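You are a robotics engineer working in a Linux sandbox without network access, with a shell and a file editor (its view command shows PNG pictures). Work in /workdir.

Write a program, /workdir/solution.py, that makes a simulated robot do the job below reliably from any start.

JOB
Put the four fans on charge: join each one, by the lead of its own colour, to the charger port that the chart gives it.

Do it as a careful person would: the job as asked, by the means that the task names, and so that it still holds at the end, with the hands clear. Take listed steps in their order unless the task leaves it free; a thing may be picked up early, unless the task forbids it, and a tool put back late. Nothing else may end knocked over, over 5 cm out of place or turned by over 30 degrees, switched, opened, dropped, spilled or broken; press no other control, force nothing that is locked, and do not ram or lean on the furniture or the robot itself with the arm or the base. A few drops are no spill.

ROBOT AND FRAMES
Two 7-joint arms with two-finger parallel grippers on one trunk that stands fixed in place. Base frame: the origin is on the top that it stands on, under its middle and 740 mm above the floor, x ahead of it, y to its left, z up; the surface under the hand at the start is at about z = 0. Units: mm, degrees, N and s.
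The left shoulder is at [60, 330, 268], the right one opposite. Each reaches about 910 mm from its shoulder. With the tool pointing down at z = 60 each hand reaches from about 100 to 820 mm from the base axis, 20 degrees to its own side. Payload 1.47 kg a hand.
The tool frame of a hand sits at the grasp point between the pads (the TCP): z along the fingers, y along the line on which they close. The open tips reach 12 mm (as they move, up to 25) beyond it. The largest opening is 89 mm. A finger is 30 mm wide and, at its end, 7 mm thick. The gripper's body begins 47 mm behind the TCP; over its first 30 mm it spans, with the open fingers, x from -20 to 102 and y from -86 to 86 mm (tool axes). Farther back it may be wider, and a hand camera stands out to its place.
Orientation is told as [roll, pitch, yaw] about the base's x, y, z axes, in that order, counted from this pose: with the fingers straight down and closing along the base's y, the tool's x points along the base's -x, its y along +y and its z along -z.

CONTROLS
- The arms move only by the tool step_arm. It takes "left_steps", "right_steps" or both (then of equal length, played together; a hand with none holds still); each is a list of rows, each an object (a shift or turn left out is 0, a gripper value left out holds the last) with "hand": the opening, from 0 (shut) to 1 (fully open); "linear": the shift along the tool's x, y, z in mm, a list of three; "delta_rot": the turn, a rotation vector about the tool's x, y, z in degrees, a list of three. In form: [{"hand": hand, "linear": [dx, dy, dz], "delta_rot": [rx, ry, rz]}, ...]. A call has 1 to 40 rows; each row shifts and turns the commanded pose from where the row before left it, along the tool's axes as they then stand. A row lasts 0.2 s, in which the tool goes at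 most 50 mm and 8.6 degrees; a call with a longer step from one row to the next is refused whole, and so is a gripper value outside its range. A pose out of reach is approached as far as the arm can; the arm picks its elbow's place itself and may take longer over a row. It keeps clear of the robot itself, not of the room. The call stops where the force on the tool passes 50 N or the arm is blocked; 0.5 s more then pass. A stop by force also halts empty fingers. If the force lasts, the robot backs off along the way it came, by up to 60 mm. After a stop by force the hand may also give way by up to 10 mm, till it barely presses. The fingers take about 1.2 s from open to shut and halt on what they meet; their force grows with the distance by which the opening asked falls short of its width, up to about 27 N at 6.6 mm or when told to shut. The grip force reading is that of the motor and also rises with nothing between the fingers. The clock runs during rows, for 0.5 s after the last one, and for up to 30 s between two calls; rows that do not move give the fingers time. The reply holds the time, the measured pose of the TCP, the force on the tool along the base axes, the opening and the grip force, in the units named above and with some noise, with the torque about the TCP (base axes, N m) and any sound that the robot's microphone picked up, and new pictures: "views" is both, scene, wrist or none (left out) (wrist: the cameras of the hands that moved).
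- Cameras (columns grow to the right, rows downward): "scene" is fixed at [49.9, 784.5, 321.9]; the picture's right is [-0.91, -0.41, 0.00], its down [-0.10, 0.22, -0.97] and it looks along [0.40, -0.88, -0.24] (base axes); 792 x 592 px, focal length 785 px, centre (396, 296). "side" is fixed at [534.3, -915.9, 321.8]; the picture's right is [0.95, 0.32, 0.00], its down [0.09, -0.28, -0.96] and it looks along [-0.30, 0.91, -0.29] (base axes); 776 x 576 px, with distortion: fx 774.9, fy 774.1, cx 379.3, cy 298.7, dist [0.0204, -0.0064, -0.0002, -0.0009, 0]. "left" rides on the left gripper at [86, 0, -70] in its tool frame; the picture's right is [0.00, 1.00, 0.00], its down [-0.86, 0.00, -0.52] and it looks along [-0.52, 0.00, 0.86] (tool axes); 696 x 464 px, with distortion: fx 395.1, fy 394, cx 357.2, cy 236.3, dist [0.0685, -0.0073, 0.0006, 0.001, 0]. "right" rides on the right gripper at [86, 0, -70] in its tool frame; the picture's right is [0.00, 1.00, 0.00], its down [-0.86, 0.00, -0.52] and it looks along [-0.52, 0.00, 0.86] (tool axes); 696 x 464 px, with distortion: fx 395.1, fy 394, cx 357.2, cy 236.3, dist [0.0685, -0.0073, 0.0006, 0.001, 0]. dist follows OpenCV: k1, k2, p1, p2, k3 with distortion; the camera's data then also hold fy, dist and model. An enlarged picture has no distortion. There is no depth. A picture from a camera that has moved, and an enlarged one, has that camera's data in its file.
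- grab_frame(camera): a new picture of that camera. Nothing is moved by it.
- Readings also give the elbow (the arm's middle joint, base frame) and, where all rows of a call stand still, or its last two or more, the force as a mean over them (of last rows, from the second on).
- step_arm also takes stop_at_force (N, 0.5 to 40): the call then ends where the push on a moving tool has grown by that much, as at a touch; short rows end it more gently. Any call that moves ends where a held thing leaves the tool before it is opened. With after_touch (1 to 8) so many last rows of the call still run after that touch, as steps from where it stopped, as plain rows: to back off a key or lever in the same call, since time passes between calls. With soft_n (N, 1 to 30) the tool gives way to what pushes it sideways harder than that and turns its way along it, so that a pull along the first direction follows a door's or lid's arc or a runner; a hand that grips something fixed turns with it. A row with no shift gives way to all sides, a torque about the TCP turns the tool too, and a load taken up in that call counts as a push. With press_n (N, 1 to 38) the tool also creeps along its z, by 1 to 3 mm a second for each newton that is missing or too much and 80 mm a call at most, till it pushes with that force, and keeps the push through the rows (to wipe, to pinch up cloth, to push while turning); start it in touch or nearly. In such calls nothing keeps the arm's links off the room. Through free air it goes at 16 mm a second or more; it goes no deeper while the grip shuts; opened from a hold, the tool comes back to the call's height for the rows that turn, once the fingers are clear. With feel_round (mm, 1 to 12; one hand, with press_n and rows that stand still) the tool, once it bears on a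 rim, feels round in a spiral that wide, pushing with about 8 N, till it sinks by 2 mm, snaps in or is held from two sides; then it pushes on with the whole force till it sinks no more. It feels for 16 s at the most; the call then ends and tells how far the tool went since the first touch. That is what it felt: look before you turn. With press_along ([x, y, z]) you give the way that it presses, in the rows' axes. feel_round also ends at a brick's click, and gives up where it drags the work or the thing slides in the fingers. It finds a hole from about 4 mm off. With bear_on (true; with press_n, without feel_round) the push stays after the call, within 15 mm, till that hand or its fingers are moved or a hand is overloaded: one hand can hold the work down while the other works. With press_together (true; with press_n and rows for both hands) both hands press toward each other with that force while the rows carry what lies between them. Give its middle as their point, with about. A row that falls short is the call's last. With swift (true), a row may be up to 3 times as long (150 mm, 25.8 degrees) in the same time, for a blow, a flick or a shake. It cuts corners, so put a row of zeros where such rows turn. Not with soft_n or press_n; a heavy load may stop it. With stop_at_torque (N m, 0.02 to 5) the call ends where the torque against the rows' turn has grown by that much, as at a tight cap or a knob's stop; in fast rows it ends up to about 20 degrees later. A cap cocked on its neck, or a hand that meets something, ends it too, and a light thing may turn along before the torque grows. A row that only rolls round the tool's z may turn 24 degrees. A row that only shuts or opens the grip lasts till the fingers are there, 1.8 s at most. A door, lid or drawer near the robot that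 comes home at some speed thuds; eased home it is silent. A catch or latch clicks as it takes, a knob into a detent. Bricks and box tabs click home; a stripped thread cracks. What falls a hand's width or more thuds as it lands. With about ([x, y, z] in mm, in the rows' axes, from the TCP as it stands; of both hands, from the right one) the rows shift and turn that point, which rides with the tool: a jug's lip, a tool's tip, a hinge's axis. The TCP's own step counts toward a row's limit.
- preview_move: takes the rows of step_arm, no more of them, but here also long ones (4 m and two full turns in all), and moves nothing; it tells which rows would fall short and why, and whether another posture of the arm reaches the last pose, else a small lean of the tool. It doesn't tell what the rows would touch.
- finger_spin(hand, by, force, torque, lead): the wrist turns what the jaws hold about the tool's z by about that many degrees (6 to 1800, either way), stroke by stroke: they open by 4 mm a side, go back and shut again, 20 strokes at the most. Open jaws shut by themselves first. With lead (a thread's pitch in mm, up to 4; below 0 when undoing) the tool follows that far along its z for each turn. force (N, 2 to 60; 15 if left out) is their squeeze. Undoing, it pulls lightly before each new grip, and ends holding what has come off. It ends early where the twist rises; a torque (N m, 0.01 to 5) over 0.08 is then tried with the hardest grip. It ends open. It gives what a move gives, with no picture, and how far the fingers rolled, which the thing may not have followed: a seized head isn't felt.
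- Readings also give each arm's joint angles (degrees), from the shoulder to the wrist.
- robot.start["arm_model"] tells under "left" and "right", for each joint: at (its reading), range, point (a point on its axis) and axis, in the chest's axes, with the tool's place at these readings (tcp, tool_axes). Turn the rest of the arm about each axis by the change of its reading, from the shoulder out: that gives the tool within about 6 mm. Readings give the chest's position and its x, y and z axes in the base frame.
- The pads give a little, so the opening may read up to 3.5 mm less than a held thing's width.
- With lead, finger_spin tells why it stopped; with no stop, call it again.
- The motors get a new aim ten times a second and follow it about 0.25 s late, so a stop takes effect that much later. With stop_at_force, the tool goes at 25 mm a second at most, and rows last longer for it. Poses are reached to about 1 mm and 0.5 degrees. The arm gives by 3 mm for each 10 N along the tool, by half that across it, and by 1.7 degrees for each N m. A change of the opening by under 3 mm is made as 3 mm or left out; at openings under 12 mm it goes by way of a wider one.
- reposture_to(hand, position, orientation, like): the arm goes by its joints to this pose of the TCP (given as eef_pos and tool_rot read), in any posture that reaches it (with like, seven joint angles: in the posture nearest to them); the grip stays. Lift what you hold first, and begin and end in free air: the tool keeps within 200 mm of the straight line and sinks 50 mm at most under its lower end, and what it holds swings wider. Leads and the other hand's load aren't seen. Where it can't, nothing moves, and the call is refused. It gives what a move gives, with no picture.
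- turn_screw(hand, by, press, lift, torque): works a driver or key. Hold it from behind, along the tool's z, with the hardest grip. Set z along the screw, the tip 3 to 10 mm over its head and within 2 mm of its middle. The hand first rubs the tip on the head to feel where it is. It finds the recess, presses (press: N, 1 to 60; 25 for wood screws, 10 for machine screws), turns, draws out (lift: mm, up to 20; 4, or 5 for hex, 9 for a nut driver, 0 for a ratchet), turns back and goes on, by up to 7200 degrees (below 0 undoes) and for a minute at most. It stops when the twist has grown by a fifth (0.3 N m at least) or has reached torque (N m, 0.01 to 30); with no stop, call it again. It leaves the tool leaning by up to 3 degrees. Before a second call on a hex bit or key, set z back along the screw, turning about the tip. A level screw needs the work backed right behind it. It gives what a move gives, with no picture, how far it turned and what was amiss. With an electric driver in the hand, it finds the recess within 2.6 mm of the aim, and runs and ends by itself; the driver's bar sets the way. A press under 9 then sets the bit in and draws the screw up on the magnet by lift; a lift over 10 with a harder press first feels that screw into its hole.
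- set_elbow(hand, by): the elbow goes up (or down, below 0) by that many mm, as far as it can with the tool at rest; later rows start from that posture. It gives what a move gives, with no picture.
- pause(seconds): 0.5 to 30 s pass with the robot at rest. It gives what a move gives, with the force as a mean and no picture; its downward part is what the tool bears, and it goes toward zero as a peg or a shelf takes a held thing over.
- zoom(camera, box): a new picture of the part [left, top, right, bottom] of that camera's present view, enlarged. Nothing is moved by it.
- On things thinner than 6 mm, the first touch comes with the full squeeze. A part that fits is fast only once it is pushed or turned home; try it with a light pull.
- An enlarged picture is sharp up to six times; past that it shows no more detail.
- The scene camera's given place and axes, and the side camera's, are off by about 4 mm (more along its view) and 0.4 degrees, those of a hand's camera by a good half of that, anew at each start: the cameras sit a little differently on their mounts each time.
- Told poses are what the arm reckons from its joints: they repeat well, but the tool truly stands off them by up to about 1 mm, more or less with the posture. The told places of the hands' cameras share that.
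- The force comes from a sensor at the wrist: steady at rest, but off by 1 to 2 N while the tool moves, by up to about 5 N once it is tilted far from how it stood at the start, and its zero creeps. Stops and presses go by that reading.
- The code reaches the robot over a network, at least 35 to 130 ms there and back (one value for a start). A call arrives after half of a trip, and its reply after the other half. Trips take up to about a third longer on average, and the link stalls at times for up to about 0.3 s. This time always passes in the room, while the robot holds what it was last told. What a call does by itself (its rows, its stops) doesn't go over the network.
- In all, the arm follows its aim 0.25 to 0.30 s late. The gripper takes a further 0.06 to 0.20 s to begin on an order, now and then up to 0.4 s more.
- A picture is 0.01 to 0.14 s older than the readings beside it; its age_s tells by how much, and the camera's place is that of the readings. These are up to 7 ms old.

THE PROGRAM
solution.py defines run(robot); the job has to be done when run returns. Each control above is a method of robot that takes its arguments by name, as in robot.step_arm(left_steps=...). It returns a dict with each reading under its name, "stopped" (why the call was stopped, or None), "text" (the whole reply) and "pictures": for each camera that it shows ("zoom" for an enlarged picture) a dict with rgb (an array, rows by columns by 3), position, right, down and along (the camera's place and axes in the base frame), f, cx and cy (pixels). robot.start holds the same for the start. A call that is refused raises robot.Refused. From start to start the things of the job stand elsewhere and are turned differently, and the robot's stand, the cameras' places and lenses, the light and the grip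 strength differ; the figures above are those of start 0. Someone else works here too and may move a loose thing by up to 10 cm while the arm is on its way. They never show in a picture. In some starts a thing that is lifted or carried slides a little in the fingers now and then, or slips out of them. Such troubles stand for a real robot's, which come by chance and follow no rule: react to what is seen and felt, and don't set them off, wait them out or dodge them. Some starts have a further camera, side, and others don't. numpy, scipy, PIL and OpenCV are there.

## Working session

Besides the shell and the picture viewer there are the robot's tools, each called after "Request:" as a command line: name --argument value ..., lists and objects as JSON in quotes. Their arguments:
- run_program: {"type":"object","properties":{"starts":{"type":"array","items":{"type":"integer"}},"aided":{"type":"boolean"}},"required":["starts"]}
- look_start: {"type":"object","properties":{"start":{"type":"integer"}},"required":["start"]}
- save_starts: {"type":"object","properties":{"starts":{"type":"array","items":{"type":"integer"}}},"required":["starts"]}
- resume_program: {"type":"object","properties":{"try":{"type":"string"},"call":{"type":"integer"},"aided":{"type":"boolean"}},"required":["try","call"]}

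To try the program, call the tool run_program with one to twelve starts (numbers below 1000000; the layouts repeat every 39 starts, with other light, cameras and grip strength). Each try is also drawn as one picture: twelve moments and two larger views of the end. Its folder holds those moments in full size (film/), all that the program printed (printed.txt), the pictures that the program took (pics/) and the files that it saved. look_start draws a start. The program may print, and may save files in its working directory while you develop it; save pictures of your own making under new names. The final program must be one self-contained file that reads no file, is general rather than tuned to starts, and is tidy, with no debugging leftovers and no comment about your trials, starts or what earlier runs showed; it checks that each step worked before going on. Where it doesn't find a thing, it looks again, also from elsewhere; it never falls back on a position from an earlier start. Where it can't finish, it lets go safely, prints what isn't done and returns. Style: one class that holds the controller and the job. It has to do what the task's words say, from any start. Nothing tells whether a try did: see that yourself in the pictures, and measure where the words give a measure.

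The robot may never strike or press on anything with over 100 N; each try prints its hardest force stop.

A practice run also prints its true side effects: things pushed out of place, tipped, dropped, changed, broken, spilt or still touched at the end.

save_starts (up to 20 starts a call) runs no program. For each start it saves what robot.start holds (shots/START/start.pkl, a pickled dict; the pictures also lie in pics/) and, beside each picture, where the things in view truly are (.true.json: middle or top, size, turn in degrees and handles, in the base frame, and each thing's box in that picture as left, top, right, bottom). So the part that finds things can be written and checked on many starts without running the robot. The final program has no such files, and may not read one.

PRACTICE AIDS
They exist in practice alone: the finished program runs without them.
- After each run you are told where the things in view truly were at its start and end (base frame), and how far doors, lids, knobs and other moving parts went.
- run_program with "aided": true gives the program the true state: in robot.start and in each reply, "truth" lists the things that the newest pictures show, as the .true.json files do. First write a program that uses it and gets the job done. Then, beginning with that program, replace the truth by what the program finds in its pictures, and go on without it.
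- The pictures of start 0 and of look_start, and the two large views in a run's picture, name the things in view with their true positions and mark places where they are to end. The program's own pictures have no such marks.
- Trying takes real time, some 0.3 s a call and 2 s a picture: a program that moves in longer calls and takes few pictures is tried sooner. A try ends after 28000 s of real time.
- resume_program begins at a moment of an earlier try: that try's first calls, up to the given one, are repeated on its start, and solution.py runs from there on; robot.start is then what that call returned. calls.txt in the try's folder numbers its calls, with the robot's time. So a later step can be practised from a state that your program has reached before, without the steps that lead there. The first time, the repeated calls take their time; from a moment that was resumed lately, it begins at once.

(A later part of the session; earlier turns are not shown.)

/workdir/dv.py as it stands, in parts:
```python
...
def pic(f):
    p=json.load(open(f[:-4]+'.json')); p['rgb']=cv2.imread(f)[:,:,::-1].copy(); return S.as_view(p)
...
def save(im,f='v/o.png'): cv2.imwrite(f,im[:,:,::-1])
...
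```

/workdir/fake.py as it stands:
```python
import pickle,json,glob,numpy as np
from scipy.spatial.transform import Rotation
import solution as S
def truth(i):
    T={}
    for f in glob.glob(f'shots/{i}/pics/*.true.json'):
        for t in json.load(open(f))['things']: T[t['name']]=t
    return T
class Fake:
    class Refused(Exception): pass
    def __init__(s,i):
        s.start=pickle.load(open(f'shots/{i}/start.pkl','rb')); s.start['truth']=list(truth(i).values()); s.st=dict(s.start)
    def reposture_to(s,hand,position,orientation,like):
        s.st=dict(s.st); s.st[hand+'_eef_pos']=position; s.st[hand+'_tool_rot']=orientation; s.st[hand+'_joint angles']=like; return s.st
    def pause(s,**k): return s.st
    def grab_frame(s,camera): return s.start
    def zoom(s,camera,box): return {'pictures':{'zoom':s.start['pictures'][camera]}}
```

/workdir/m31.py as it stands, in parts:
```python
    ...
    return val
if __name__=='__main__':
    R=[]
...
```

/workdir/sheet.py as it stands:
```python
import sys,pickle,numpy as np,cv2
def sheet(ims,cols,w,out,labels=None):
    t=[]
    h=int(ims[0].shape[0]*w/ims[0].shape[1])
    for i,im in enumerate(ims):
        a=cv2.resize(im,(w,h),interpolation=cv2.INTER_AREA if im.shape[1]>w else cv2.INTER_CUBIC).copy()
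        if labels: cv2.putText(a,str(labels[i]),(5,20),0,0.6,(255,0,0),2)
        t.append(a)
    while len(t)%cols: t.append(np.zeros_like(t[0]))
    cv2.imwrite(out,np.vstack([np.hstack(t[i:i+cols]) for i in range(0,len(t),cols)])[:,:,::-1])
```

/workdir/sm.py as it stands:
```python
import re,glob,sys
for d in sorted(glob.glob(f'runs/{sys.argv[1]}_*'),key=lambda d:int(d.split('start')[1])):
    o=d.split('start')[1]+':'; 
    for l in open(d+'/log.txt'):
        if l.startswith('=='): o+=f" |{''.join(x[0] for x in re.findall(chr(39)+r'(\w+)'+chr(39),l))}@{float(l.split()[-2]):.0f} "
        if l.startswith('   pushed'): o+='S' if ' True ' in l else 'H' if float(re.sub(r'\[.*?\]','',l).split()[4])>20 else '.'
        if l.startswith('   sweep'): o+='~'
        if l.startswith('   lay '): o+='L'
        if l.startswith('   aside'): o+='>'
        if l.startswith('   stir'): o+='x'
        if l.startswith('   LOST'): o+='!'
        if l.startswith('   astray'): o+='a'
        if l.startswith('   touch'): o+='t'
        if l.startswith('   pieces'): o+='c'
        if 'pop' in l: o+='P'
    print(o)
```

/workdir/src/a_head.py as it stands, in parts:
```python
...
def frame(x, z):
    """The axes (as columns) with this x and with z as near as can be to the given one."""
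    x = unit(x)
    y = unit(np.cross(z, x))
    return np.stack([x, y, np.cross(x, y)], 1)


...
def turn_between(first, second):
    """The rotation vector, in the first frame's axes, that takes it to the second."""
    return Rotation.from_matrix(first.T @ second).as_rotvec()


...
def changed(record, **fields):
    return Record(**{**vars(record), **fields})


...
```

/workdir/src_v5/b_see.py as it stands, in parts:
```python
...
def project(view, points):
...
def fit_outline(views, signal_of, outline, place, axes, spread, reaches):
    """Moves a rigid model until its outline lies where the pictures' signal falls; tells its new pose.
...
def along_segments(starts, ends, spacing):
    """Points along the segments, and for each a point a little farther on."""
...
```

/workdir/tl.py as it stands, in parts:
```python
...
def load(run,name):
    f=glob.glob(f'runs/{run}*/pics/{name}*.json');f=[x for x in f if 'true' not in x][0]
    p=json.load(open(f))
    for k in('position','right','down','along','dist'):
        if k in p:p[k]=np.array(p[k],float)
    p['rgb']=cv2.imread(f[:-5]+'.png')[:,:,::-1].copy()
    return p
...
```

```bash
cd /workdir && python sm.py 022; cat lv.py; cat kl.sh; cat pk.py; cat e4.py; cat ed.sh; cat exp.sh; ls runs/022_start48 runs/022_start48/pics; cat runs/022_start48/log.txt
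```

```text
42: |ps@26 t..S |pl@164 tS |ts@248 t....H~~.....H~~...........L |ts@975 tS |tl@1081 tS |ys@1175 t>>>x>L |ys@1396 t>>S |yl@1570 tS |bs@1665 tS |bl@1763 tS
43: |ps@29 tS |pl@132 t>S |ts@232 tS |tl@320 t>>>S |ys@457 tS |yl@563 tS |bs@653 tL |bs@757 tS |bl@879 t..S
46: |ps@39 t.S |pl@164 tS |ys@247 tS |yl@344 tS |ts@419 tS |tl@510 tS |bs@589 tS |bl@691 t>>>>L |bl@856 t..S
48:
51: |ps@30 tS |pl@137 tS |ts@219 tS |tl@313 t>>>L |tl@453 tS |ys@534 tS |yl@636 tS |bs@733 tH~~>>...H~~...H~~.HL |bs@1292 tS |bl@1407 t>>S
53: |ys@37 tS |yl@139 tS |ts@223 tS |tl@326 t>S |ps@435 tS |pl@539 tS |bs@617 t>>>>L |bs@864 t>>>>..S |bl@1131 t~~S
54: |ys@38 tS |yl@138 tS |ts@232 t>S |tl@362 tS |ps@455 tS |pl@550 tS |bs@642 tH |bl@779 tS
55: |ps@52 tS |pl@174 t>S |ts@287 t>>>>.S |tl@551 tL |tl@606 t>>>S |ys@763 cttt |ys@940 cttt |ys@1073 ctt |ys@1240 acaaaaaaaaaaaaatt |yl@1552 taaaL |yl@1720 t>S |bs@1833 t
56: |ys@36 tS |yl@137 tS |ts@219 t>>>>L |ts@449 tS |tl@546 tS |ps@629 tS |pl@734 tS |bs@814 tS |bl@916 t~~>>.~~~~S
58: |ps@44 tS |pl@161 t>S |ys@267 tS |yl@369 tS |ts@456 tL |ts@514 t>S |tl@649 tS |bs@738 t..S |bl@867 tS
59: |ys@42 tS |yl@152 tS |ts@244 t.S |tl@357 t..S |ps@469 t..S |pl@605 t...S |bs@723 tS |bl@817 t>S
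60: |ps@48 ctL |ps@141 t.~~S |pl@306 cttL |pl@378 t..........S |ts@608 tS |tl@719 ctttL |tl@805 tcttL |tl@899 ttL |tl@965 taaaL |ys@1040 tS |yl@1140 tS |bs@1217 tL |bs@1275 t~~>>>>L |bs@1558 tS |bl@1658 tS |tl@1739 t>S
from dv import *
import re
from m15 import nums
S.log=lambda *a:None
def entries(d):
    """pictures of a run with the log lines that follow each"""
    fs=[f for f in sorted(glob.glob(d+'/pics/*.png'),key=lambda f:int(f.split('/')[-1].split('_')[0])) if not f.split('/')[-1].startswith('000')]
    M={h:(S.Record(place=np.zeros(3),axes=np.eye(3)),np.ones(3,np.float32)) for h in S.HANDS}; out=[]; key=None
    for l in open(d+'/log.txt'):
        if l.startswith('mount'):
            v=nums(l); M[l.split()[1]]=(S.Record(place=np.array(v[:3]),axes=S.turn(np.radians(v[3:6]))),np.float32(v[6:9]))
        if l.startswith('=='): key=tuple(re.findall(r"'(\w+)'",l))
        if l.startswith('      pic') and len(out)<len(fs):
            h=l.split()[2]; out.append(S.Record(file=fs[len(out)],hand=h,key=key,lines=[],cal=M[h],cam=eval('('+l.split(' cam ')[1].replace('] [[','], [[')+')') if ' cam ' in l else None))
        elif out: out[-1].lines.append(l.rstrip())
    return out
def view(e):
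    v=pic(e.file); t=S.Record(place=np.array(e.cam[0]),axes=np.array(e.cam[1])) if e.cam else S.compose(v,e.cal[0]); return S.changed(v,rgb=np.minimum(v.rgb*e.cal[1],e.cal[1].min()),place=t.place,axes=t.axes)
def draw(v,fit,im=None,c=(255,0,0)):
    im=np.ascontiguousarray(np.clip(v.rgb*255,0,255).astype(np.uint8)) if im is None else im
    C=np.array([[-28*i,(j-.5)*fit.across,(k-.5)*fit.height] for i,j,k in np.ndindex(2,2,2)])
    p=S.project(v,fit.place+C@fit.axes.T).astype(int)
    for a in range(8):
        for b in (1,2,4):
            if not a&b: cv2.line(im,tuple(p[a].tolist()),tuple(p[a|b].tolist()),c,1)
    return im
#!/bin/sh
# usage: kl.sh run_start from_call to_call [extra-grep-v]
awk -v a=$2 -v b=$3 '/^==/{t=$(NF-1)} t>=a && t<=b' runs/$1/log.txt | grep -v "^      pic\|^      at\|   seen\|stopped in row .* the force on the tool changed${4:+\|$4}" | sed 's/np.float64//g;s/np.float32//g;s/array//g;s/  */ /g' | cut -c1-170 | uniq
# pk.py RUN_startS KEY(e.g. ps) COLS W [first] [count]: pictures taken during attempts at that plug, with the log line after each
import sys,re,glob,cv2
from sheet import sheet
d='runs/'+sys.argv[1]; want=sys.argv[2]; first=int(sys.argv[5]) if len(sys.argv)>5 else 0; count=int(sys.argv[6]) if len(sys.argv)>6 else 12
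fs=[f for f in sorted(glob.glob(d+'/pics/*.png'),key=lambda f:int(f.split('/')[-1].split('_')[0])) if not f.split('/')[-1].startswith('000')]
L=open(d+'/log.txt').read().split('\n'); k=0; key=''; out=[]
for i,l in enumerate(L):
    if l.startswith('=='): key=''.join(x[0] for x in re.findall(r"'(\w+)'",l))
    if l.startswith('      pic'):
        if key==want and k<len(fs): out.append((fs[k],(L[i+1].split() or [''])[0]))
        k+=1
print(len(out)); out=out[first:first+count]
sheet([cv2.imread(f)[:,:,::-1] for f,_ in out],int(sys.argv[3]),int(sys.argv[4]),'v/o.png',[f"{first+j} {f.split('/')[-1][:3]} {t}" for j,(f,t) in enumerate(out)])
def edit(p,*pairs):
    s=open(p).read()
    for a,b in pairs:
        assert s.count(a)==1,(s.count(a),a)
        s=s.replace(a,b)
    open(p,'w').write(s)
def between(p,start,end,new):
    s=open(p).read(); assert s.count(start)==1,(s.count(start),start); i=s.index(start); j=s.index(end,i+1)
    open(p,'w').write(s[:i]+new+s[j:])
A,B,B2,C,D=['src/'+n+'.py' for n in ('a_head','b_see','b2_things','c_move','d_job')]
#!/bin/sh
cp /tmp/ed.py ed_.py && python ed_.py && ./build.sh
#!/bin/sh
cd /workdir && cat src/d_job.py $1 > /tmp/job.py && ./build.sh /tmp/job.py
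runs/022_start48:
calls.txt
film
film.png
log.txt
pics
printed.txt
solution.py

runs/022_start48/pics:
000_left.json
000_left.png
000_right.json
000_right.png
000_scene.json
000_scene.png
000_side.json
000_side.png
007_left.json
007_left.png
014_right.json
014_right.png
017_right.json
017_right.png
021_right.json
021_right.png
      at 1 right 1.8 [ 328. -361.  334.] [  18.  -37.  -16.  129.  -10.   94. -116.] 0.0 [-0.3  0.  -0.6]
      at 2 right 3.6 [ 300. -500.  350.] [   7.  -42.  -28.  128.  -18.   91. -104.] 0.0 [ 0.1  0.2 -0.2]
      at 3 left 4.9 [371. 384. 336.] [  84.  -43.  -63.  107.  -27.  117. -152.] 1.0 [0.2 0.5 0.5]
      at 4 left 5.9 [366. 400. 346.] [  87.  -39.  -70.  101.  -24.  123. -156.] 1.0 [0.2 0.1 1. ]
      pic 6 left cam [329.767, 400.2, 449.821] [[0.001467, 0.999999, -0.000127], [0.999997, -0.001468, -0.001824], [-0.001824, -0.000125, -0.999998]]
mount left [ 86.9    0.76 -72.94] [-24.44 -24.25  87.72] [0.93 1.   1.05]
      at 7 left 9.0 [311. 483. 349.] [  64.  -69.  -44.  119.  -41.  120. -157.] 1.0 [-0.1  0.1  0.4]
      at 8 left 9.9 [300. 500. 350.] [  60.  -74.  -40.  123.  -45.  118. -158.] 2.0 [-0.5  0.1  0.1]
      at 9 right 13.3 [ 363. -407.  346.] [  96.  -62.  -60.  101.  -33.  131. -131.] 1.0 [-0.6 -0.8  0.1]
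      at 10 right 14.3 [ 368. -400.  345.] [ 102.  -63.  -62.   97.  -34.  136. -134.] 1.0 [-0.6 -0.4 -0.2]
      pic 12 right cam [329.506, -400.4, 449.869] [[0.001178, 0.999999, 0.001249], [0.999989, -0.001184, 0.004465], [0.004466, 0.001243, -0.999989]]
      at 13 right 16.9 [ 288. -480.  345.] [  77.  -60.  -56.  108.  -34.  136. -151.] 1.0 [-0.4 -0.2 -0.4]
      pic 15 right cam [249.307, -480.766, 450.069] [[-0.000567, 0.999999, 0.001241], [0.99999, 0.000561, 0.004467], [0.004466, 0.001243, -0.999989]]
      at 16 right 20.0 [ 368. -250.  345.] [  89.  -17.  -68.  103.   -3.  113. -155.] 1.0 [-0.9 -0.7 -0.3]
      pic 18 right cam [329.206, -250.255, 450.07] [[-0.00062, 0.999999, 0.001254], [0.999999, 0.000618, 0.001475], [0.001474, 0.001255, -0.999998]]
      at 19 right 23.6 [ 311. -458.  349.] [  36.  -46.  -40.  122.  -22.  102. -103.] 0.0 [-0.2  0.3 -0.1]
      at 20 right 24.7 [ 300. -500.  350.] [ 26. -51. -36. 127. -27.  97. -93.] 0.0 [0.2 0.1 0. ]
```

```bash
cd /workdir && cat dv.py | head -40; cat > cal1.py <<'EOF'
from dv import *
import sys
S.log=lambda *a:None
d='runs/022_start48/pics/'
v0=pic(d+'000_right.png')
ims=[pic(d+f).rgb for f in ('000_right.png','014_right.png','017_right.png','021_right.png')]
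import json
print(json.load(open(d+'000_right.json')))
EOF
python cal1.py
```

```text
import glob,json,cv2,numpy as np,pickle
import solution as S
from fake import truth
from sheet import sheet
def pic(f):
    p=json.load(open(f[:-4]+'.json')); p['rgb']=cv2.imread(f)[:,:,::-1].copy(); return S.as_view(p)
def files(run,pat=''): return [f for f in sorted(glob.glob(f'runs/{run}/pics/*.png')) if pat in f.split('/')[-1]]
def save(im,f='v/o.png'): cv2.imwrite(f,im[:,:,::-1])
np.set_printoptions(precision=2,suppress=True,linewidth=170)
from fake import Fake
def calibrated(run,s):
    """list of (file, hand, view) with white balance and finger calibration"""
    j=S.FanCharging(Fake(s)); out=[]; M={}
    for h in S.HANDS:
        ims=[j.lens[h].rgb]+[pic(f).rgb for f in files(run,h)[1:2]]
        a=np.radians(31.146); nom=S.changed(j.lens[h],rgb=np.max(ims,0),place=np.array([86.,0,-70]),axes=S.frame([0,1,0],[-np.sin(a),0,np.cos(a)]))
        L=S.fitted_lens(nom); M[h]=((L.place-nom.place)@nom.axes,nom.axes.T@L.axes,S.white_balance(ims))
    h='left'
    for f in files(run):
        n=f.split('/')[-1]
        if n.startswith('000'): continue
        if 'left' in n: h='left'
        if 'right' in n: h='right'
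        v=pic(f); sh,R,g=M[h]
        out.append((n[:-4],h,S.changed(v,rgb=v.rgb*g,place=v.place+v.axes@sh,axes=v.axes@R)))
    return out
{'position': [300.7, -62.3, 369.0], 'right': [0.0017, 1.0, 0.001], 'down': [0.8556, -0.002, 0.5176], 'along': [0.5176, -0.0001, -0.8556], 'f': 395.1, 'cx': 357.2, 'cy': 236.3, 'fy': 394.0, 'dist': [0.0685, -0.0073, 0.0006, 0.001, 0], 'model': 'radial', 'age_s': 0.025}
```

```bash
cd /workdir && cat > cal1.py <<'EOF'
from dv import *
import sys
S.log=lambda *a:None
d='runs/022_start48/pics/'
v0=pic(d+'000_right.png')
ims=[pic(d+f).rgb for f in ('000_right.png','014_right.png','017_right.png','021_right.png')]
a=np.radians(31.146)
out=[]
for n in (2,3,4):
    lens=S.changed(v0,rgb=np.max(ims[:n],0),place=np.array([86.,0,-70]),axes=S.frame([0,1,0],[-np.sin(a),0,np.cos(a)]))
    E=S.FINGER_EDGES
    edges = (np.concatenate([E, E[:, ::-1] * [1, -1, 1]]) - lens.place) @ lens.axes
    outline = S.along_segments(edges[:, 0], edges[:, 1], 1.0)
    fit = S.fit_outline([lens], lambda rgb: -np.minimum(rgb.max(-1), 0.5), lambda eye: outline, lens.place, lens.axes,
                      [2, 2, 4, 0.0015, 0.0015, 0.002], [7, 3, 1, 0.5])
    print(n,fit.support,fit.place-lens.place,np.degrees(S.turn_between(lens.axes,fit.axes)))
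    im=np.ascontiguousarray((np.clip(lens.rgb*1.6,0,1)*255).astype(np.uint8))
    im=cv2.resize(im,None,fx=2,fy=2)
    for p in S.project(lens,fit.place+outline[0]@fit.axes.T): cv2.circle(im,tuple((p*2+0.5).astype(int).tolist()),1,(255,0,0),-1)
    out.append(im[400:])
save(np.vstack([out[0],out[2]]))
EOF
python cal1.py
```

```text
2 0.7611940298507462 [-0.86  0.22  1.4 ] [0.05 0.05 0.17]
3 0.7388059701492538 [-0.85  0.25  1.43] [0.04 0.04 0.17]
4 0.7313432835820896 [-0.87  0.25  1.43] [0.05 0.04 0.19]
```

View /workdir/v/o.png

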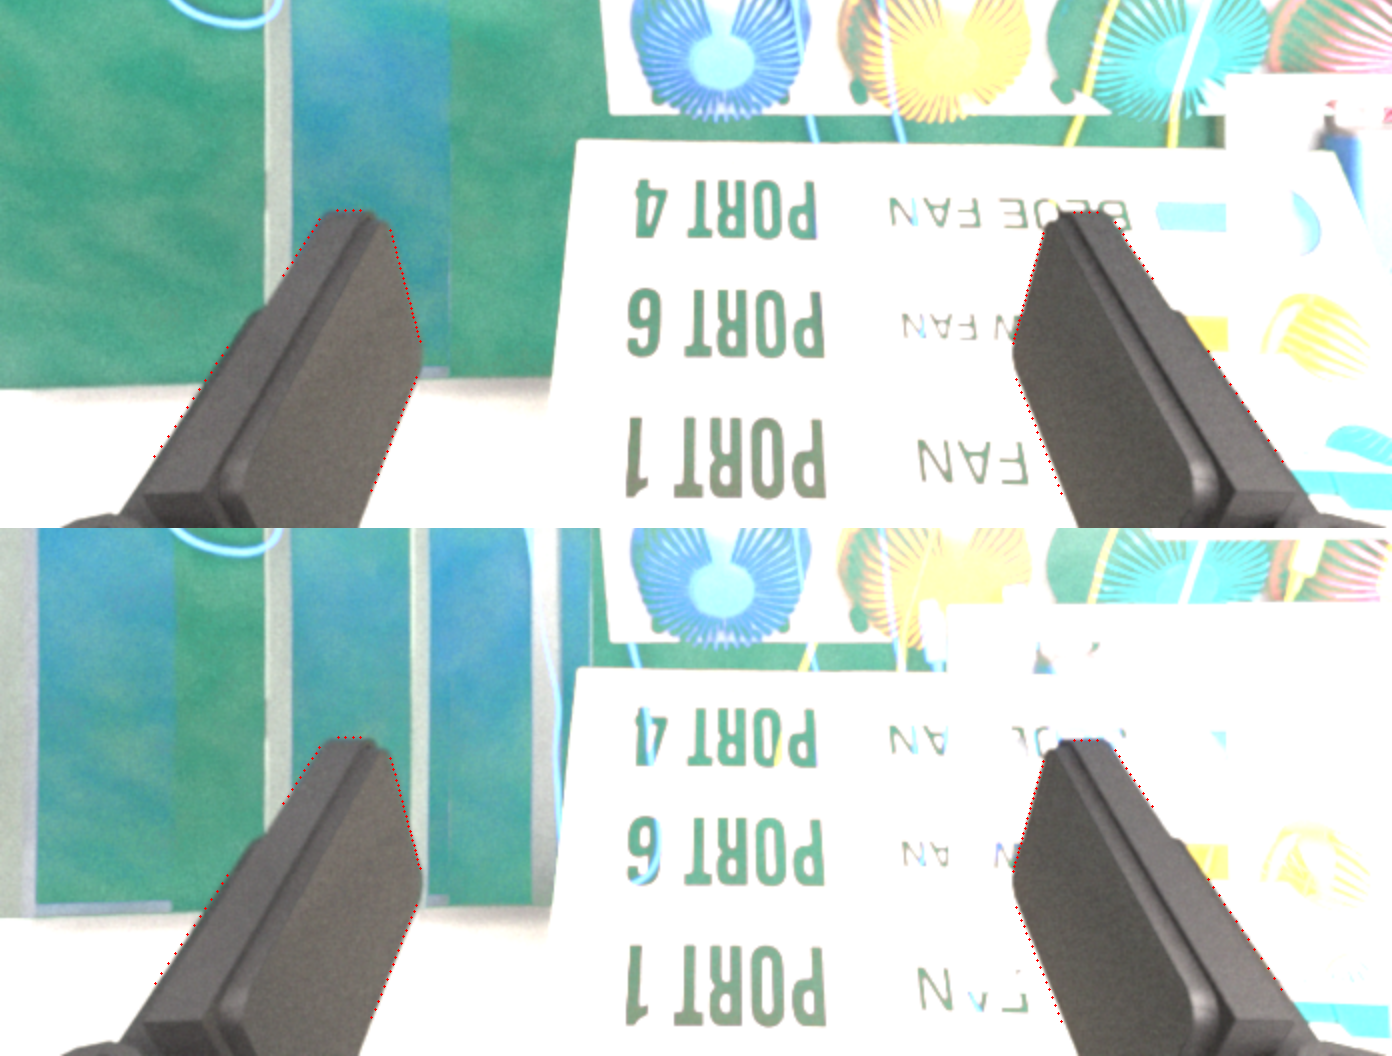

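```bash
cd /workdir && cat > cal2.py <<'EOF'
from dv import *
import sys
S.log=lambda *a:None
a=np.radians(31.146)
def load(d,h):
    fs=[f for f in sorted(glob.glob(d+'/pics/*_'+h+'.png'),key=lambda f:int(f.split('/')[-1].split('_')[0]))][:2]
    v0=pic(fs[0])
    return S.changed(v0,rgb=np.max([pic(f).rgb for f in fs],0),place=np.array([86.,0,-70]),axes=S.frame([0,1,0],[-np.sin(a),0,np.cos(a)]))
def fit(lens,spread,sig=lambda rgb: -np.minimum(rgb.max(-1), 0.5)):
    E=S.FINGER_EDGES
    edges = (np.concatenate([E, E[:, ::-1] * [1, -1, 1]]) - lens.place) @ lens.axes
    outline = S.along_segments(edges[:, 0], edges[:, 1], 1.0)
    f = S.fit_outline([lens], sig, lambda eye: outline, lens.place, lens.axes, spread, [7, 3, 1, 0.5])
    return f
if __name__=='__main__':
  for d in sorted(glob.glob('runs/022_start*'))+sorted(glob.glob('runs/020_start*')):
    for h in S.HANDS:
        L=load(d,h); o=[]
        for sp in ([2, 2, 4, 0.0015, 0.0015, 0.002],[2,2,4,0.004,0.004,0.004],[3,3,4,0.02,0.02,0.02]):
            f=fit(L,sp); o.append(f"{f.support:.2f} {f.place-L.place} {np.degrees(S.turn_between(L.axes,f.axes))}")
        print(d[5:],h[0],' | '.join(o))
EOF
python cal2.py
```

```text
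022_start42 l 0.99 [-2.28 -0.63  3.52] [-0.1  -0.09  0.12] | 0.99 [-2.02 -0.27  3.88] [-0.33 -0.24  0.17] | 1.00 [-1.83 -0.15  4.15] [-0.51 -0.29  0.19]
022_start42 r 0.84 [ 2.71 -2.97 -3.77] [0.09 0.02 0.2 ] | 0.91 [ 2.23 -2.61 -4.34] [ 0.48 -0.13  0.21] | 0.89 [ 1.76 -2.43 -4.97] [ 0.9  -0.21  0.22]
022_start43 l 0.93 [-1.05  0.98  5.02] [-0.01 -0.09 -0.13] | 0.93 [-1.02  1.2   5.05] [-0.03 -0.18 -0.1 ] | 0.93 [-0.98  1.34  5.11] [-0.07 -0.24 -0.09]
022_start43 r 0.95 [-1.32  0.5   0.89] [0.05 0.01 0.01] | 0.93 [-1.44  0.46  0.71] [ 0.16  0.03 -0.  ] | 0.93 [-1.55  0.41  0.55] [ 0.27  0.05 -0.01]
022_start46 l 0.93 [-2.41 -0.27  1.28] [-0.09 -0.2  -0.27] | 0.93 [-2.19  0.22  1.58] [-0.28 -0.4  -0.22] | 0.94 [-2.03  0.42  1.81] [-0.43 -0.49 -0.2 ]
022_start46 r 0.85 [ 1.49  1.96 -1.16] [-0.07  0.09 -0.09] | 0.90 [ 1.91  1.13 -0.67] [-0.4   0.44 -0.17] | 0.90 [ 2.12  0.77 -0.36] [-0.6   0.59 -0.22]
022_start48 l 0.92 [-0.96 -0.55  2.86] [-0.04 -0.17 -0.11] | 0.93 [-0.88 -0.05  2.98] [-0.11 -0.38 -0.05] | 0.95 [-0.79  0.23  3.1 ] [-0.19 -0.49 -0.02]
022_start48 r 0.76 [-0.86  0.22  1.4 ] [0.05 0.05 0.17] | 0.75 [-1.    0.1   1.19] [0.19 0.1  0.15] | 0.75 [-1.32  0.08  0.77] [0.48 0.1  0.11]
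022_start51 l 1.00 [ 0.96 -1.8   0.8 ] [-0.05 -0.14 -0.04] | 1.00 [ 1.02 -1.32  0.9 ] [-0.11 -0.34  0.02] | 1.00 [ 1.06 -1.07  0.97] [-0.15 -0.45  0.06]
022_start51 r 0.99 [-0.23  1.45  1.5 ] [-0.08  0.17  0.19] | 0.99 [-0.07  1.01  1.72] [-0.23  0.35  0.14] | 0.99 [0.01 0.86 1.84] [-0.3   0.42  0.12]
022_start53 l 0.92 [-0.86 -0.92  3.46] [ 0.06 -0.12 -0.22] | 0.90 [-1.03 -0.51  3.15] [ 0.24 -0.3  -0.17] | 0.89 [-1.2  -0.26  2.9 ] [ 0.41 -0.41 -0.13]
022_start53 r 0.98 [ 0.41 -1.09 -0.66] [-0.1   0.05  0.25] | 0.99 [ 0.65 -1.02 -0.31] [-0.34  0.03  0.27] | 0.98 [ 0.84 -0.95 -0.01] [-0.53  0.    0.29]
022_start54 l 0.98 [ 2.89  0.04 -4.46] [ 0.06 -0.05 -0.03] | 0.97 [ 2.72  0.27 -4.72] [ 0.24 -0.14  0.02] | 0.94 [ 2.56  0.44 -4.95] [ 0.39 -0.21  0.05]
022_start54 r 0.99 [ 1.28 -0.39 -0.17] [-0.06 -0.    0.07] | 0.99 [ 1.41 -0.34  0.01] [-0.17 -0.02  0.08] | 0.99 [ 1.5  -0.29  0.14] [-0.26 -0.04  0.09]
022_start55 l 0.92 [-0.29  0.88  0.22] [-0.02 -0.09 -0.  ] | 0.90 [-0.29  1.31  0.19] [-0.01 -0.27  0.08] | 0.90 [-0.33  1.68  0.12] [ 0.04 -0.42  0.15]
022_start55 r 0.87 [-1.53  1.31  2.66] [ 0.   -0.02 -0.03] | 0.86 [-1.54  1.37  2.65] [ 0.01 -0.05 -0.02] | 0.86 [-1.53  1.45  2.66] [ 0.   -0.08  0.  ]
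022_start56 l 0.87 [-0.8   0.08 -5.38] [-0.  -0.1  0. ] | 0.87 [-0.8   0.36 -5.39] [ 0.   -0.21  0.05] | 0.87 [-0.84  0.52 -5.45] [ 0.04 -0.28  0.07]
022_start56 r 0.92 [-0.97  0.59 -0.84] [-0.02  0.07  0.1 ] | 0.92 [-0.93  0.41 -0.78] [-0.06  0.15  0.08] | 0.93 [-0.91  0.33 -0.75] [-0.08  0.18  0.07]
022_start58 l 0.91 [-0.26  1.25 -2.71] [-0.03 -0.01 -0.18] | 0.91 [-0.2   1.17 -2.62] [-0.09  0.02 -0.2 ] | 0.90 [-0.17  1.11 -2.56] [-0.12  0.04 -0.21]
022_start58 r 1.00 [-0.98  0.83  0.92] [-0.12  0.07  0.14] | 1.00 [-0.74  0.73  1.25] [-0.34  0.11  0.13] | 1.00 [-0.6   0.73  1.44] [-0.47  0.11  0.14]
022_start59 l 0.86 [ 0.39  1.5  -1.46] [ 0.04  0.02 -0.16] | 0.88 [ 0.18  1.1  -1.69] [ 0.2   0.19 -0.21] | 0.88 [-0.01  0.8  -1.93] [ 0.37  0.31 -0.25]
022_start59 r 0.85 [-1.17  0.78  2.89] [0.   0.1  0.21] | 0.88 [-1.19  0.54  2.86] [0.03 0.21 0.18] | 0.93 [-1.22  0.4   2.82] [0.05 0.26 0.16]
022_start60 l 0.85 [ 0.69 -0.13 -0.93] [ 0.03  0.03 -0.15] | 0.85 [ 0.69 -0.48 -0.9 ] [ 0.    0.17 -0.22] | 0.84 [ 0.86 -1.01 -0.63] [-0.19  0.38 -0.33]
022_start60 r 1.00 [-0.02 -1.74 -1.18] [ 0.   -0.12 -0.02] | 1.00 [-0.02 -1.41 -1.17] [-0.   -0.25  0.02] | 1.00 [-0.02 -1.28 -1.16] [-0.01 -0.31  0.05]
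020_start10 l 0.89 [-2.1  1.9  2.1] [0.03 0.03 0.09] | 0.89 [-2.19  1.85  1.97] [0.12 0.05 0.09] | 0.89 [-2.27  1.86  1.85] [0.2  0.05 0.09]
020_start10 r 0.99 [ 2.53 -0.65 -1.74] [0.01 0.05 0.25] | 0.99 [ 2.5  -0.67 -1.78] [0.04 0.06 0.26] | 0.99 [ 2.49 -0.67 -1.8 ] [0.05 0.06 0.26]
020_start13 l 0.87 [-0.56  1.32  0.71] [0.01 0.04 0.11] | 0.87 [-0.58  1.24  0.69] [0.02 0.08 0.1 ] | 0.87 [-0.59  1.24  0.67] [0.03 0.08 0.1 ]
020_start13 r 0.82 [ 1.94 -1.99 -0.06] [0.12 0.04 0.19] | 0.91 [ 1.32 -1.78 -0.78] [ 0.62 -0.04  0.2 ] | 0.91 [ 0.96 -1.73 -1.26] [ 0.94 -0.06  0.2 ]
020_start16 l 0.96 [ 1.8  -0.53 -2.  ] [-0.04 -0.1  -0.04] | 0.96 [ 1.86 -0.14 -1.91] [-0.1  -0.26  0.03] | 0.96 [ 1.89  0.11 -1.86] [-0.13 -0.36  0.07]
020_start16 r 0.86 [ 0.1  -3.67 -1.28] [ 0.04 -0.14 -0.03] | 0.87 [-0.03 -3.17 -1.41] [ 0.15 -0.35  0.04] | 0.87 [-0.1  -2.95 -1.49] [ 0.21 -0.44  0.07]
020_start18 l 0.91 [-1.84 -0.96  2.66] [-0.02 -0.07 -0.15] | 0.92 [-1.81 -0.8   2.72] [-0.05 -0.13 -0.14] | 0.91 [-1.8  -0.73  2.74] [-0.07 -0.16 -0.14]
020_start18 r 1.00 [0.4  0.92 0.42] [-0.06  0.12  0.15] | 1.00 [0.51 0.65 0.57] [-0.16  0.23  0.12] | 1.00 [0.57 0.54 0.66] [-0.22  0.27  0.11]
020_start2 l 0.91 [-1.48  1.5  -0.19] [ 0.04 -0.07 -0.36] | 0.91 [-1.57  1.54 -0.31] [ 0.13 -0.1  -0.36] | 0.91 [-1.67  1.55 -0.45] [ 0.22 -0.11 -0.36]
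020_start2 r 0.98 [ 1.34 -0.33 -0.17] [0.05 0.03 0.07] | 0.96 [ 1.19 -0.41 -0.38] [0.19 0.06 0.06] | 0.96 [ 1.06 -0.47 -0.56] [0.31 0.09 0.05]
020_start21 l 1.00 [ 0.6   1.46 -1.95] [-0.01  0.03 -0.04] | 1.00 [ 0.61  1.34 -1.92] [-0.02  0.08 -0.06] | 1.00 [ 0.63  1.28 -1.89] [-0.04  0.1  -0.07]
020_start21 r 0.99 [ 2.15  0.55 -0.98] [0.03 0.08 0.04] | 0.99 [ 2.11  0.32 -1.04] [0.07 0.18 0.  ] | 0.99 [ 2.09  0.22 -1.06] [ 0.09  0.22 -0.01]
020_start22 l 0.93 [ 0.51  1.23 -0.48] [ 0.02 -0.14 -0.34] | 0.93 [ 0.45  1.5  -0.57] [ 0.08 -0.26 -0.32] | 0.93 [ 0.39  1.64 -0.66] [ 0.14 -0.32 -0.3 ]
020_start22 r 0.97 [ 4.7  -1.7  -3.61] [ 0.09 -0.04  0.16] | 0.96 [ 4.4  -1.27 -3.99] [ 0.35 -0.22  0.21] | 0.94 [ 4.21 -1.11 -4.26] [ 0.53 -0.29  0.23]
020_start23 l 0.97 [ 0.25  0.97 -4.07] [-0.07  0.02 -0.22] | 0.97 [ 0.41  0.78 -3.84] [-0.22  0.09 -0.25] | 0.97 [ 0.5   0.68 -3.71] [-0.31  0.13 -0.27]
020_start23 r 0.90 [ 1.25 -2.26 -4.65] [ 0.07 -0.01  0.21] | 0.89 [ 1.04 -2.06 -4.95] [ 0.27 -0.1   0.24] | 0.89 [ 0.87 -1.99 -5.18] [ 0.42 -0.12  0.26]
020_start24 l 0.98 [ 2.08  1.91 -3.2 ] [ 0.09 -0.   -0.02] | 0.95 [ 1.84  1.89 -3.54] [ 0.32  0.   -0.02] | 0.93 [ 1.67  1.93 -3.79] [ 0.48 -0.01 -0.01]
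020_start24 r 1.00 [ 0.02 -0.73 -0.21] [-0.04  0.08  0.12] | 1.00 [ 0.12 -0.97 -0.08] [-0.13  0.18  0.09] | 1.00 [ 0.18 -1.12  0.01] [-0.19  0.24  0.06]
020_start3 l 0.99 [ 1.94 -2.73 -2.83] [-0.01 -0.23 -0.4 ] | 1.00 [ 1.88 -2.16 -2.87] [ 0.03 -0.47 -0.34] | 0.99 [ 1.85 -1.94 -2.91] [ 0.05 -0.57 -0.31]
020_start3 r 0.99 [ 1.35  0.53 -0.83] [-0.09  0.14  0.15] | 0.99 [ 1.51  0.16 -0.61] [-0.23  0.29  0.1 ] | 0.99 [ 1.6  -0.01 -0.48] [-0.32  0.36  0.08]
020_start5 l 0.96 [ 2.82  2.42 -1.04] [ 0.05  0.02 -0.22] | 0.97 [ 2.71  2.17 -1.18] [ 0.15  0.12 -0.27] | 0.96 [ 2.65  2.02 -1.26] [ 0.21  0.18 -0.3 ]
020_start5 r 0.88 [ 1.38  2.47 -1.33] [-0.04  0.11  0.17] | 0.99 [ 1.75  1.72 -0.88] [-0.33  0.42  0.12] | 0.98 [ 1.9   1.4  -0.67] [-0.46  0.55  0.07]
020_start6 l 1.00 [-1.71 -0.18  0.04] [-0.15 -0.05  0.13] | 1.00 [-1.32  0.12  0.57] [-0.5  -0.17  0.17] | 1.00 [-1.09  0.24  0.89] [-0.71 -0.22  0.19]
020_start6 r 0.78 [-0.28 -2.03 -0.78] [-0.06  0.03 -0.02] | 0.78 [-0.13 -2.16 -0.56] [-0.2   0.08 -0.04] | 0.80 [ 0.01 -2.27 -0.35] [-0.34  0.13 -0.06]
```

```bash
cd /workdir && ./kl.sh 022_start54 640 700; python pk.py 022_start54 bs 4 400 0 12
```

```text
== ('blue', 'small') 474 641.7 55.14
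 plan right 32.0 1.3 [ 50. 25. -60. 136. 4. 88. 157.] [ 46. 23. -32. 98. 18. 95. 7.]
 lying True 1.0 [ 214.58 -404.52 4.53]
 stereo [-0.11 -0.47] 0.7 (0, 5.0)
 close small True [ 214.62 -404.5 4.5 ] -178.4 -0.0 1.0
 touch [ 0.64 -0.31 -0.87] [ 0.6 -0.2 0.9]
 shut [ 0.24 -0.41 1.23] [ 0.2 -0.1 0.2] 13.2
 tight [ 0.53 -0.06 -0. ] 0.73 (([-16.54, -0.32, 0.28]), 90)
 slot (([ 431.64, -158.75, 42.2 ]), (0.3), (0.93), (1.0)) False
 slot (([ 431.53, -159.01, 42.2 ]), (0.2), (0.87), (1.0)) False
 socket [ 431.73 -158.88 42.32] False
 tight [-0.03 -0.18 0.01] 0.66 (([-15.83, 0.33, 0.63]), 0)
 own 0.4 0.05
 push [0. 0.59] [ 0.27 -0.11 13.41]
 feed 2.0 [ 0.27 0.09 11.21] [ 0. -0.1 0.1] 
 feed 2.0 [0.37 0.09 9.11] [ 0.2 -0.1 0.2] 
 feed 1.0 [0.47 0.09 7.81] [-0.2 0.1 0.3] 
 feed 1.0 [ 0.77 -0.01 7.11] [0.7 0.3 0.8] 
 feed 1.0 [ 0.87 -0.01 6.61] [0.1 0.1 2.1] 
 feed 1.0 [ 0.97 -0.01 6.31] [-0.4 0.1 3.3] 
 feed 1.0 [0.87 0.09 5.41] [-0.8 0. 4.4] 
 feed 1.0 [0.97 0.09 5.21] [-1.2 -0.3 5.8] 
 feed 1.0 [0.97 0.09 5.01] [-0.3 0.2 7. ] 
 feed 1.0 [0.87 0.09 4.61] [-0.8 0.2 8.9] 
 feed 2.0 [ 1.37 -0.11 3.71] [-1.2 -0.2 11.4] 
 feed 2.0 [ 1.97 -0.01 3.01] [-0.3 -1. 13.3] 
 feed 2.0 [ 2.97 -0.31 1.71] [ 0.2 -1.1 15.1] 
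 feed 2.0 [ 3.37 -0.41 1.31] [-1.1 -0.9 19.6] 
 feed 2.0 [ 3.37 -0.41 1.21] [-0.7 -0.4 21.4] 
 feed -4.0 [ 2.97 -0.31 1.41] [ 1.7 0.7 12.7] 
 feed -3.81 [ 2.57 -0.31 1.41] [2. 0.5 6.5] 
 feed -2.0 [ 1.17 -0.31 1.21] [2.3 0. 3.1] 
 feed -2.0 [ 0.97 -0.41 1.41] [ 3.4 1.2 -1.5] 
 feed -2.0 [ 1.07 -0.71 3.81] [ 0.9 0.1 -1.5] 
 feed -2.0 [ 1.27 -0.51 6.61] [ 0.7 0.2 -1.3] 
 feed -2.0 [ 1.37 -0.61 8.51] [ 0.7 0.1 -1.3] 
 pushed [0. 0.59] False 0.15 1.64 21.4 -5.29 [ 1.37 -0.61 8.51] -1.3
 feed 1.5 [ 1.37 -0.51 6.91] [ 0.5 0. -1.3] 
 feed 1.5 [ 2.37 -0.21 5.51] [ 0. 0.1 -0.9] 
 feed 1.5 [ 2.27 -0.11 4.11] [-0.1 0.1 -0.9] 
 feed 1.5 [1.87 0.39 2.61] [ 0.2 -0.6 -0.7] 
 feed 1.5 [1.97 0.39 1.51] [0.2 0.1 0.4] 
 feed 1.5 [2.17 0.39 1.31] [-1. -0.4 4.9] 
 feed -1.47 [ 1.47 -0.11 1.51] [0.7 0.4 0.7] 
 feed 1.5 [ 1.37 -0.11 4.21] [-1.3 -0.6 4.8] 
 feed 1.5 [ 1.57 -0.11 4.11] [-1.9 -0.9 7.1] 
 feed 1.5 [ 1.67 -0.11 4.11] [-1.1 -0.5 9.1] 
 feed 1.5 [2.67 0.09 3.61] [-1.1 -0.6 12.1] 
 feed 1.5 [3.27 0.19 3.31] [-0.5 -0.4 14.1] 
 feed 1.5 [3.57 0.29 3.11] [ 0.5 -1.1 16.2] 
 feed 1.5 [3.67 0.29 2.91] [-1.9 -0.7 19.9] 
 feed 1.5 [3.67 0.19 2.81] [-2.1 -0.4 23.8] 
 feed 1.5 [3.67 0.19 2.81] [-3. -0.7 26.5] 
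 feed 1.5 [3.47 0.29 2.51] [-2.5 -1.5 30.5] 
 feed -4.0 [3.37 0.19 2.61] [ 0.8 0.7 20.4] 
 feed -4.0 [ 2.37 -0.21 2.91] [ 3.1 0.6 11.1] 
 feed -3.33 [ 1.67 -0.41 2.81] [2. 0.7 5.3] 
 feed -1.59 [ 1.27 -0.51 2.81] [2.5 1.3 1.6] 
 feed -1.0 [ 1.27 -0.51 2.91] [2.4 1. 0.2] 
 depth 0.49 {'left': (-1.0711791505923562), 'right': (0.5274843481587)}
8
```

View /workdir/v/o.png

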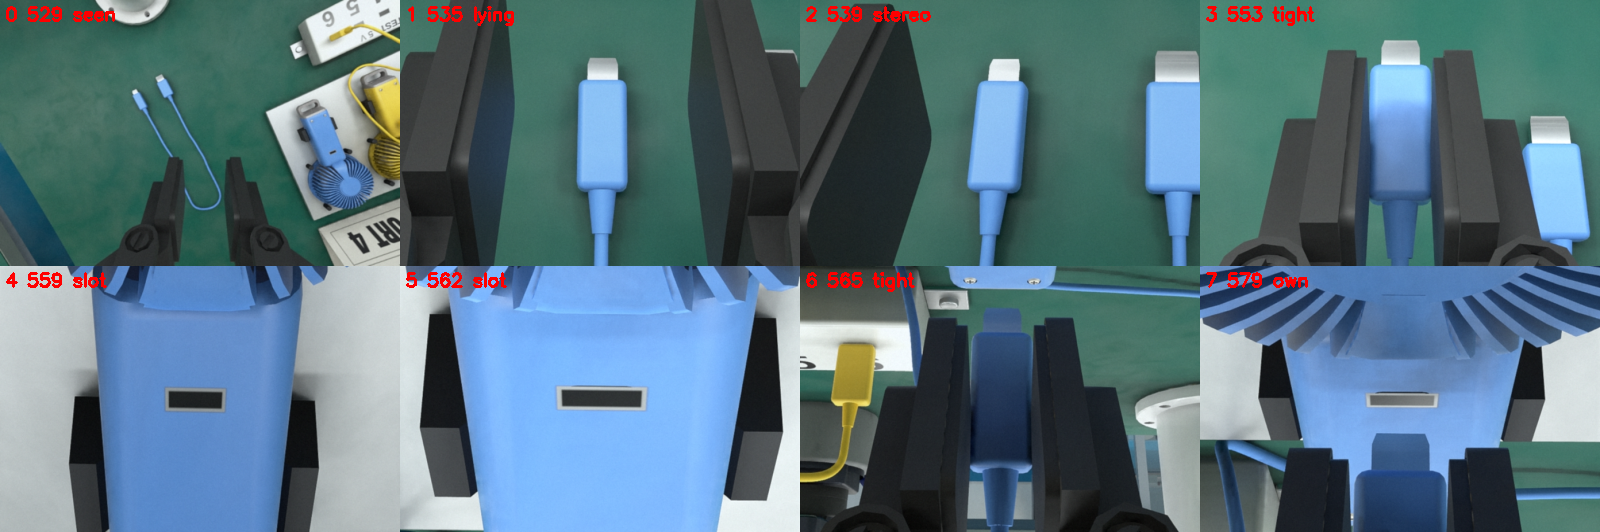

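```bash
cd /workdir && ./kl.sh 022_start54 38 38 | grep -A30 "push \["; ./kl.sh 022_start54 454 456 | grep -A30 "push \["; ls runs/022_start54 runs/022_start54/film; cat runs/022_start54/printed.txt
```

```text
 push [ 0. -0.28] [-0.6 0.07 12.34]
 feed 2.0 [-0.5 0.07 10.04] [0. 0.1 0.1] 
 feed 2.0 [-0.7 0.07 8.14] [0.1 0. 0.2] 
 feed 1.0 [-0.6 -0.03 7.24] [ 0.2 -0.1 0.6] 
 feed 1.0 [-0.5 0.07 6.44] [-0.1 -0.1 1.7] 
 feed 1.0 [-0.4 -0.13 5.84] [-0.5 0.1 3.2] 
 feed 1.0 [-0.4 -0.23 4.94] [-0.6 0.2 4.5] 
 feed 1.0 [-0.4 -0.13 4.84] [-0.3 -0.5 5.7] 
 feed 1.0 [-0.3 -0.23 4.54] [-0.3 0.9 7.7] 
 feed 2.0 [-0.3 0.07 4.14] [-0.6 0.1 10.3] 
 feed 2.0 [0. 0.07 2.84] [-1. 0.7 12.2] 
 feed 2.0 [ 0. -0.03 2.04] [-1.9 0.8 15.2] 
 # 401 step_arm ['heard: snap'] None
 feed 2.0 [ 0. -0.03 -1.06] [-1. 0.4 12.2] SNAP
 feed -3.66 [-0.3 0.07 -0.86] [ 1.4 -0.4 5.1] 
 feed -1.53 [-1.4 0.57 -0.86] [ 1.3 -1. 0.8] 
 pushed [ 0. -0.28] True -0.18 1.68 15.2 -7.56 [-1.4 0.57 -0.86] 0.8
 depth -1.4 {'left': (-0.9541351770456792), 'right': (0.59016725249783)}
runs/022_start54:
calls.txt
film
film.png
log.txt
pics
printed.txt
solution.py

runs/022_start54/film:
00_0s.png
01_36s.png
02_80s.png
03_118s.png
04_165s.png
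05_230s.png
06_291s.png
07_402s.png
08_554s.png
09_684s.png
10_800s.png
11_900s.png
Not done: the small blue plug is caught in its socket short of home.
[]
```

```bash
cd /workdir && grep -n "" runs/022_start54/calls.txt | sed -n 575,640p | cut -c1-200
```

```text
575:575 770.5 s step_arm
576:576 771.6 s step_arm
577:577 772.8 s step_arm
578:578 773.8 s step_arm
579:579 774.5 s step_arm
580:580 775.7 s step_arm
581:581 776.8 s step_arm
582:582 778.2 s step_arm
583:583 779.4 s step_arm
584:584 783.2 s reposture_to
585:585 784.2 s pause
586:586 784.3 s grab_frame
587:587 788.1 s step_arm
588:588 791.1 s reposture_to
589:589 794.5 s reposture_to
590:590 796.2 s reposture_to
591:591 797.2 s pause
592:592 797.3 s zoom
593:593 799.0 s step_arm
594:594 800.2 s step_arm
595:595 801.2 s pause
596:596 801.3 s zoom
597:597 802.2 s step_arm
598:598 803.6 s step_arm
599:599 805.1 s step_arm
600:600 808.2 s step_arm
601:601 809.4 s step_arm
602:602 810.5 s step_arm
603:603 811.9 s step_arm
604:604 814.2 s step_arm
605:605 815.0 s step_arm
606:606 816.1 s step_arm
607:607 817.5 s step_arm
608:608 818.5 s pause
609:609 818.6 s zoom
610:610 820.4 s reposture_to
611:611 822.5 s reposture_to
612:612 823.6 s reposture_to
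613:613 824.4 s step_arm
614:614 825.4 s pause
615:615 825.5 s zoom
616:616 828.9 s step_arm
617:617 830.0 s pause
618:618 830.0 s zoom
619:619 830.8 s step_arm
620:620 831.9 s pause
621:621 831.9 s zoom
622:622 834.1 s step_arm
623:623 835.3 s step_arm
624:624 836.3 s pause
625:625 836.4 s zoom
626:626 837.6 s step_arm
627:627 838.7 s step_arm
628:628 839.9 s step_arm
629:629 841.1 s step_arm
630:630 842.2 s step_arm
631:631 843.4 s step_arm
632:632 844.5 s step_arm
633:633 845.7 s step_arm
634:634 846.9 s step_arm
635:635 848.0 s step_arm
636:636 849.2 s step_arm
637:637 850.4 s step_arm
638:638 851.5 s step_arm
639:639 852.7 s step_arm
640:640 853.8 s step_arm
```

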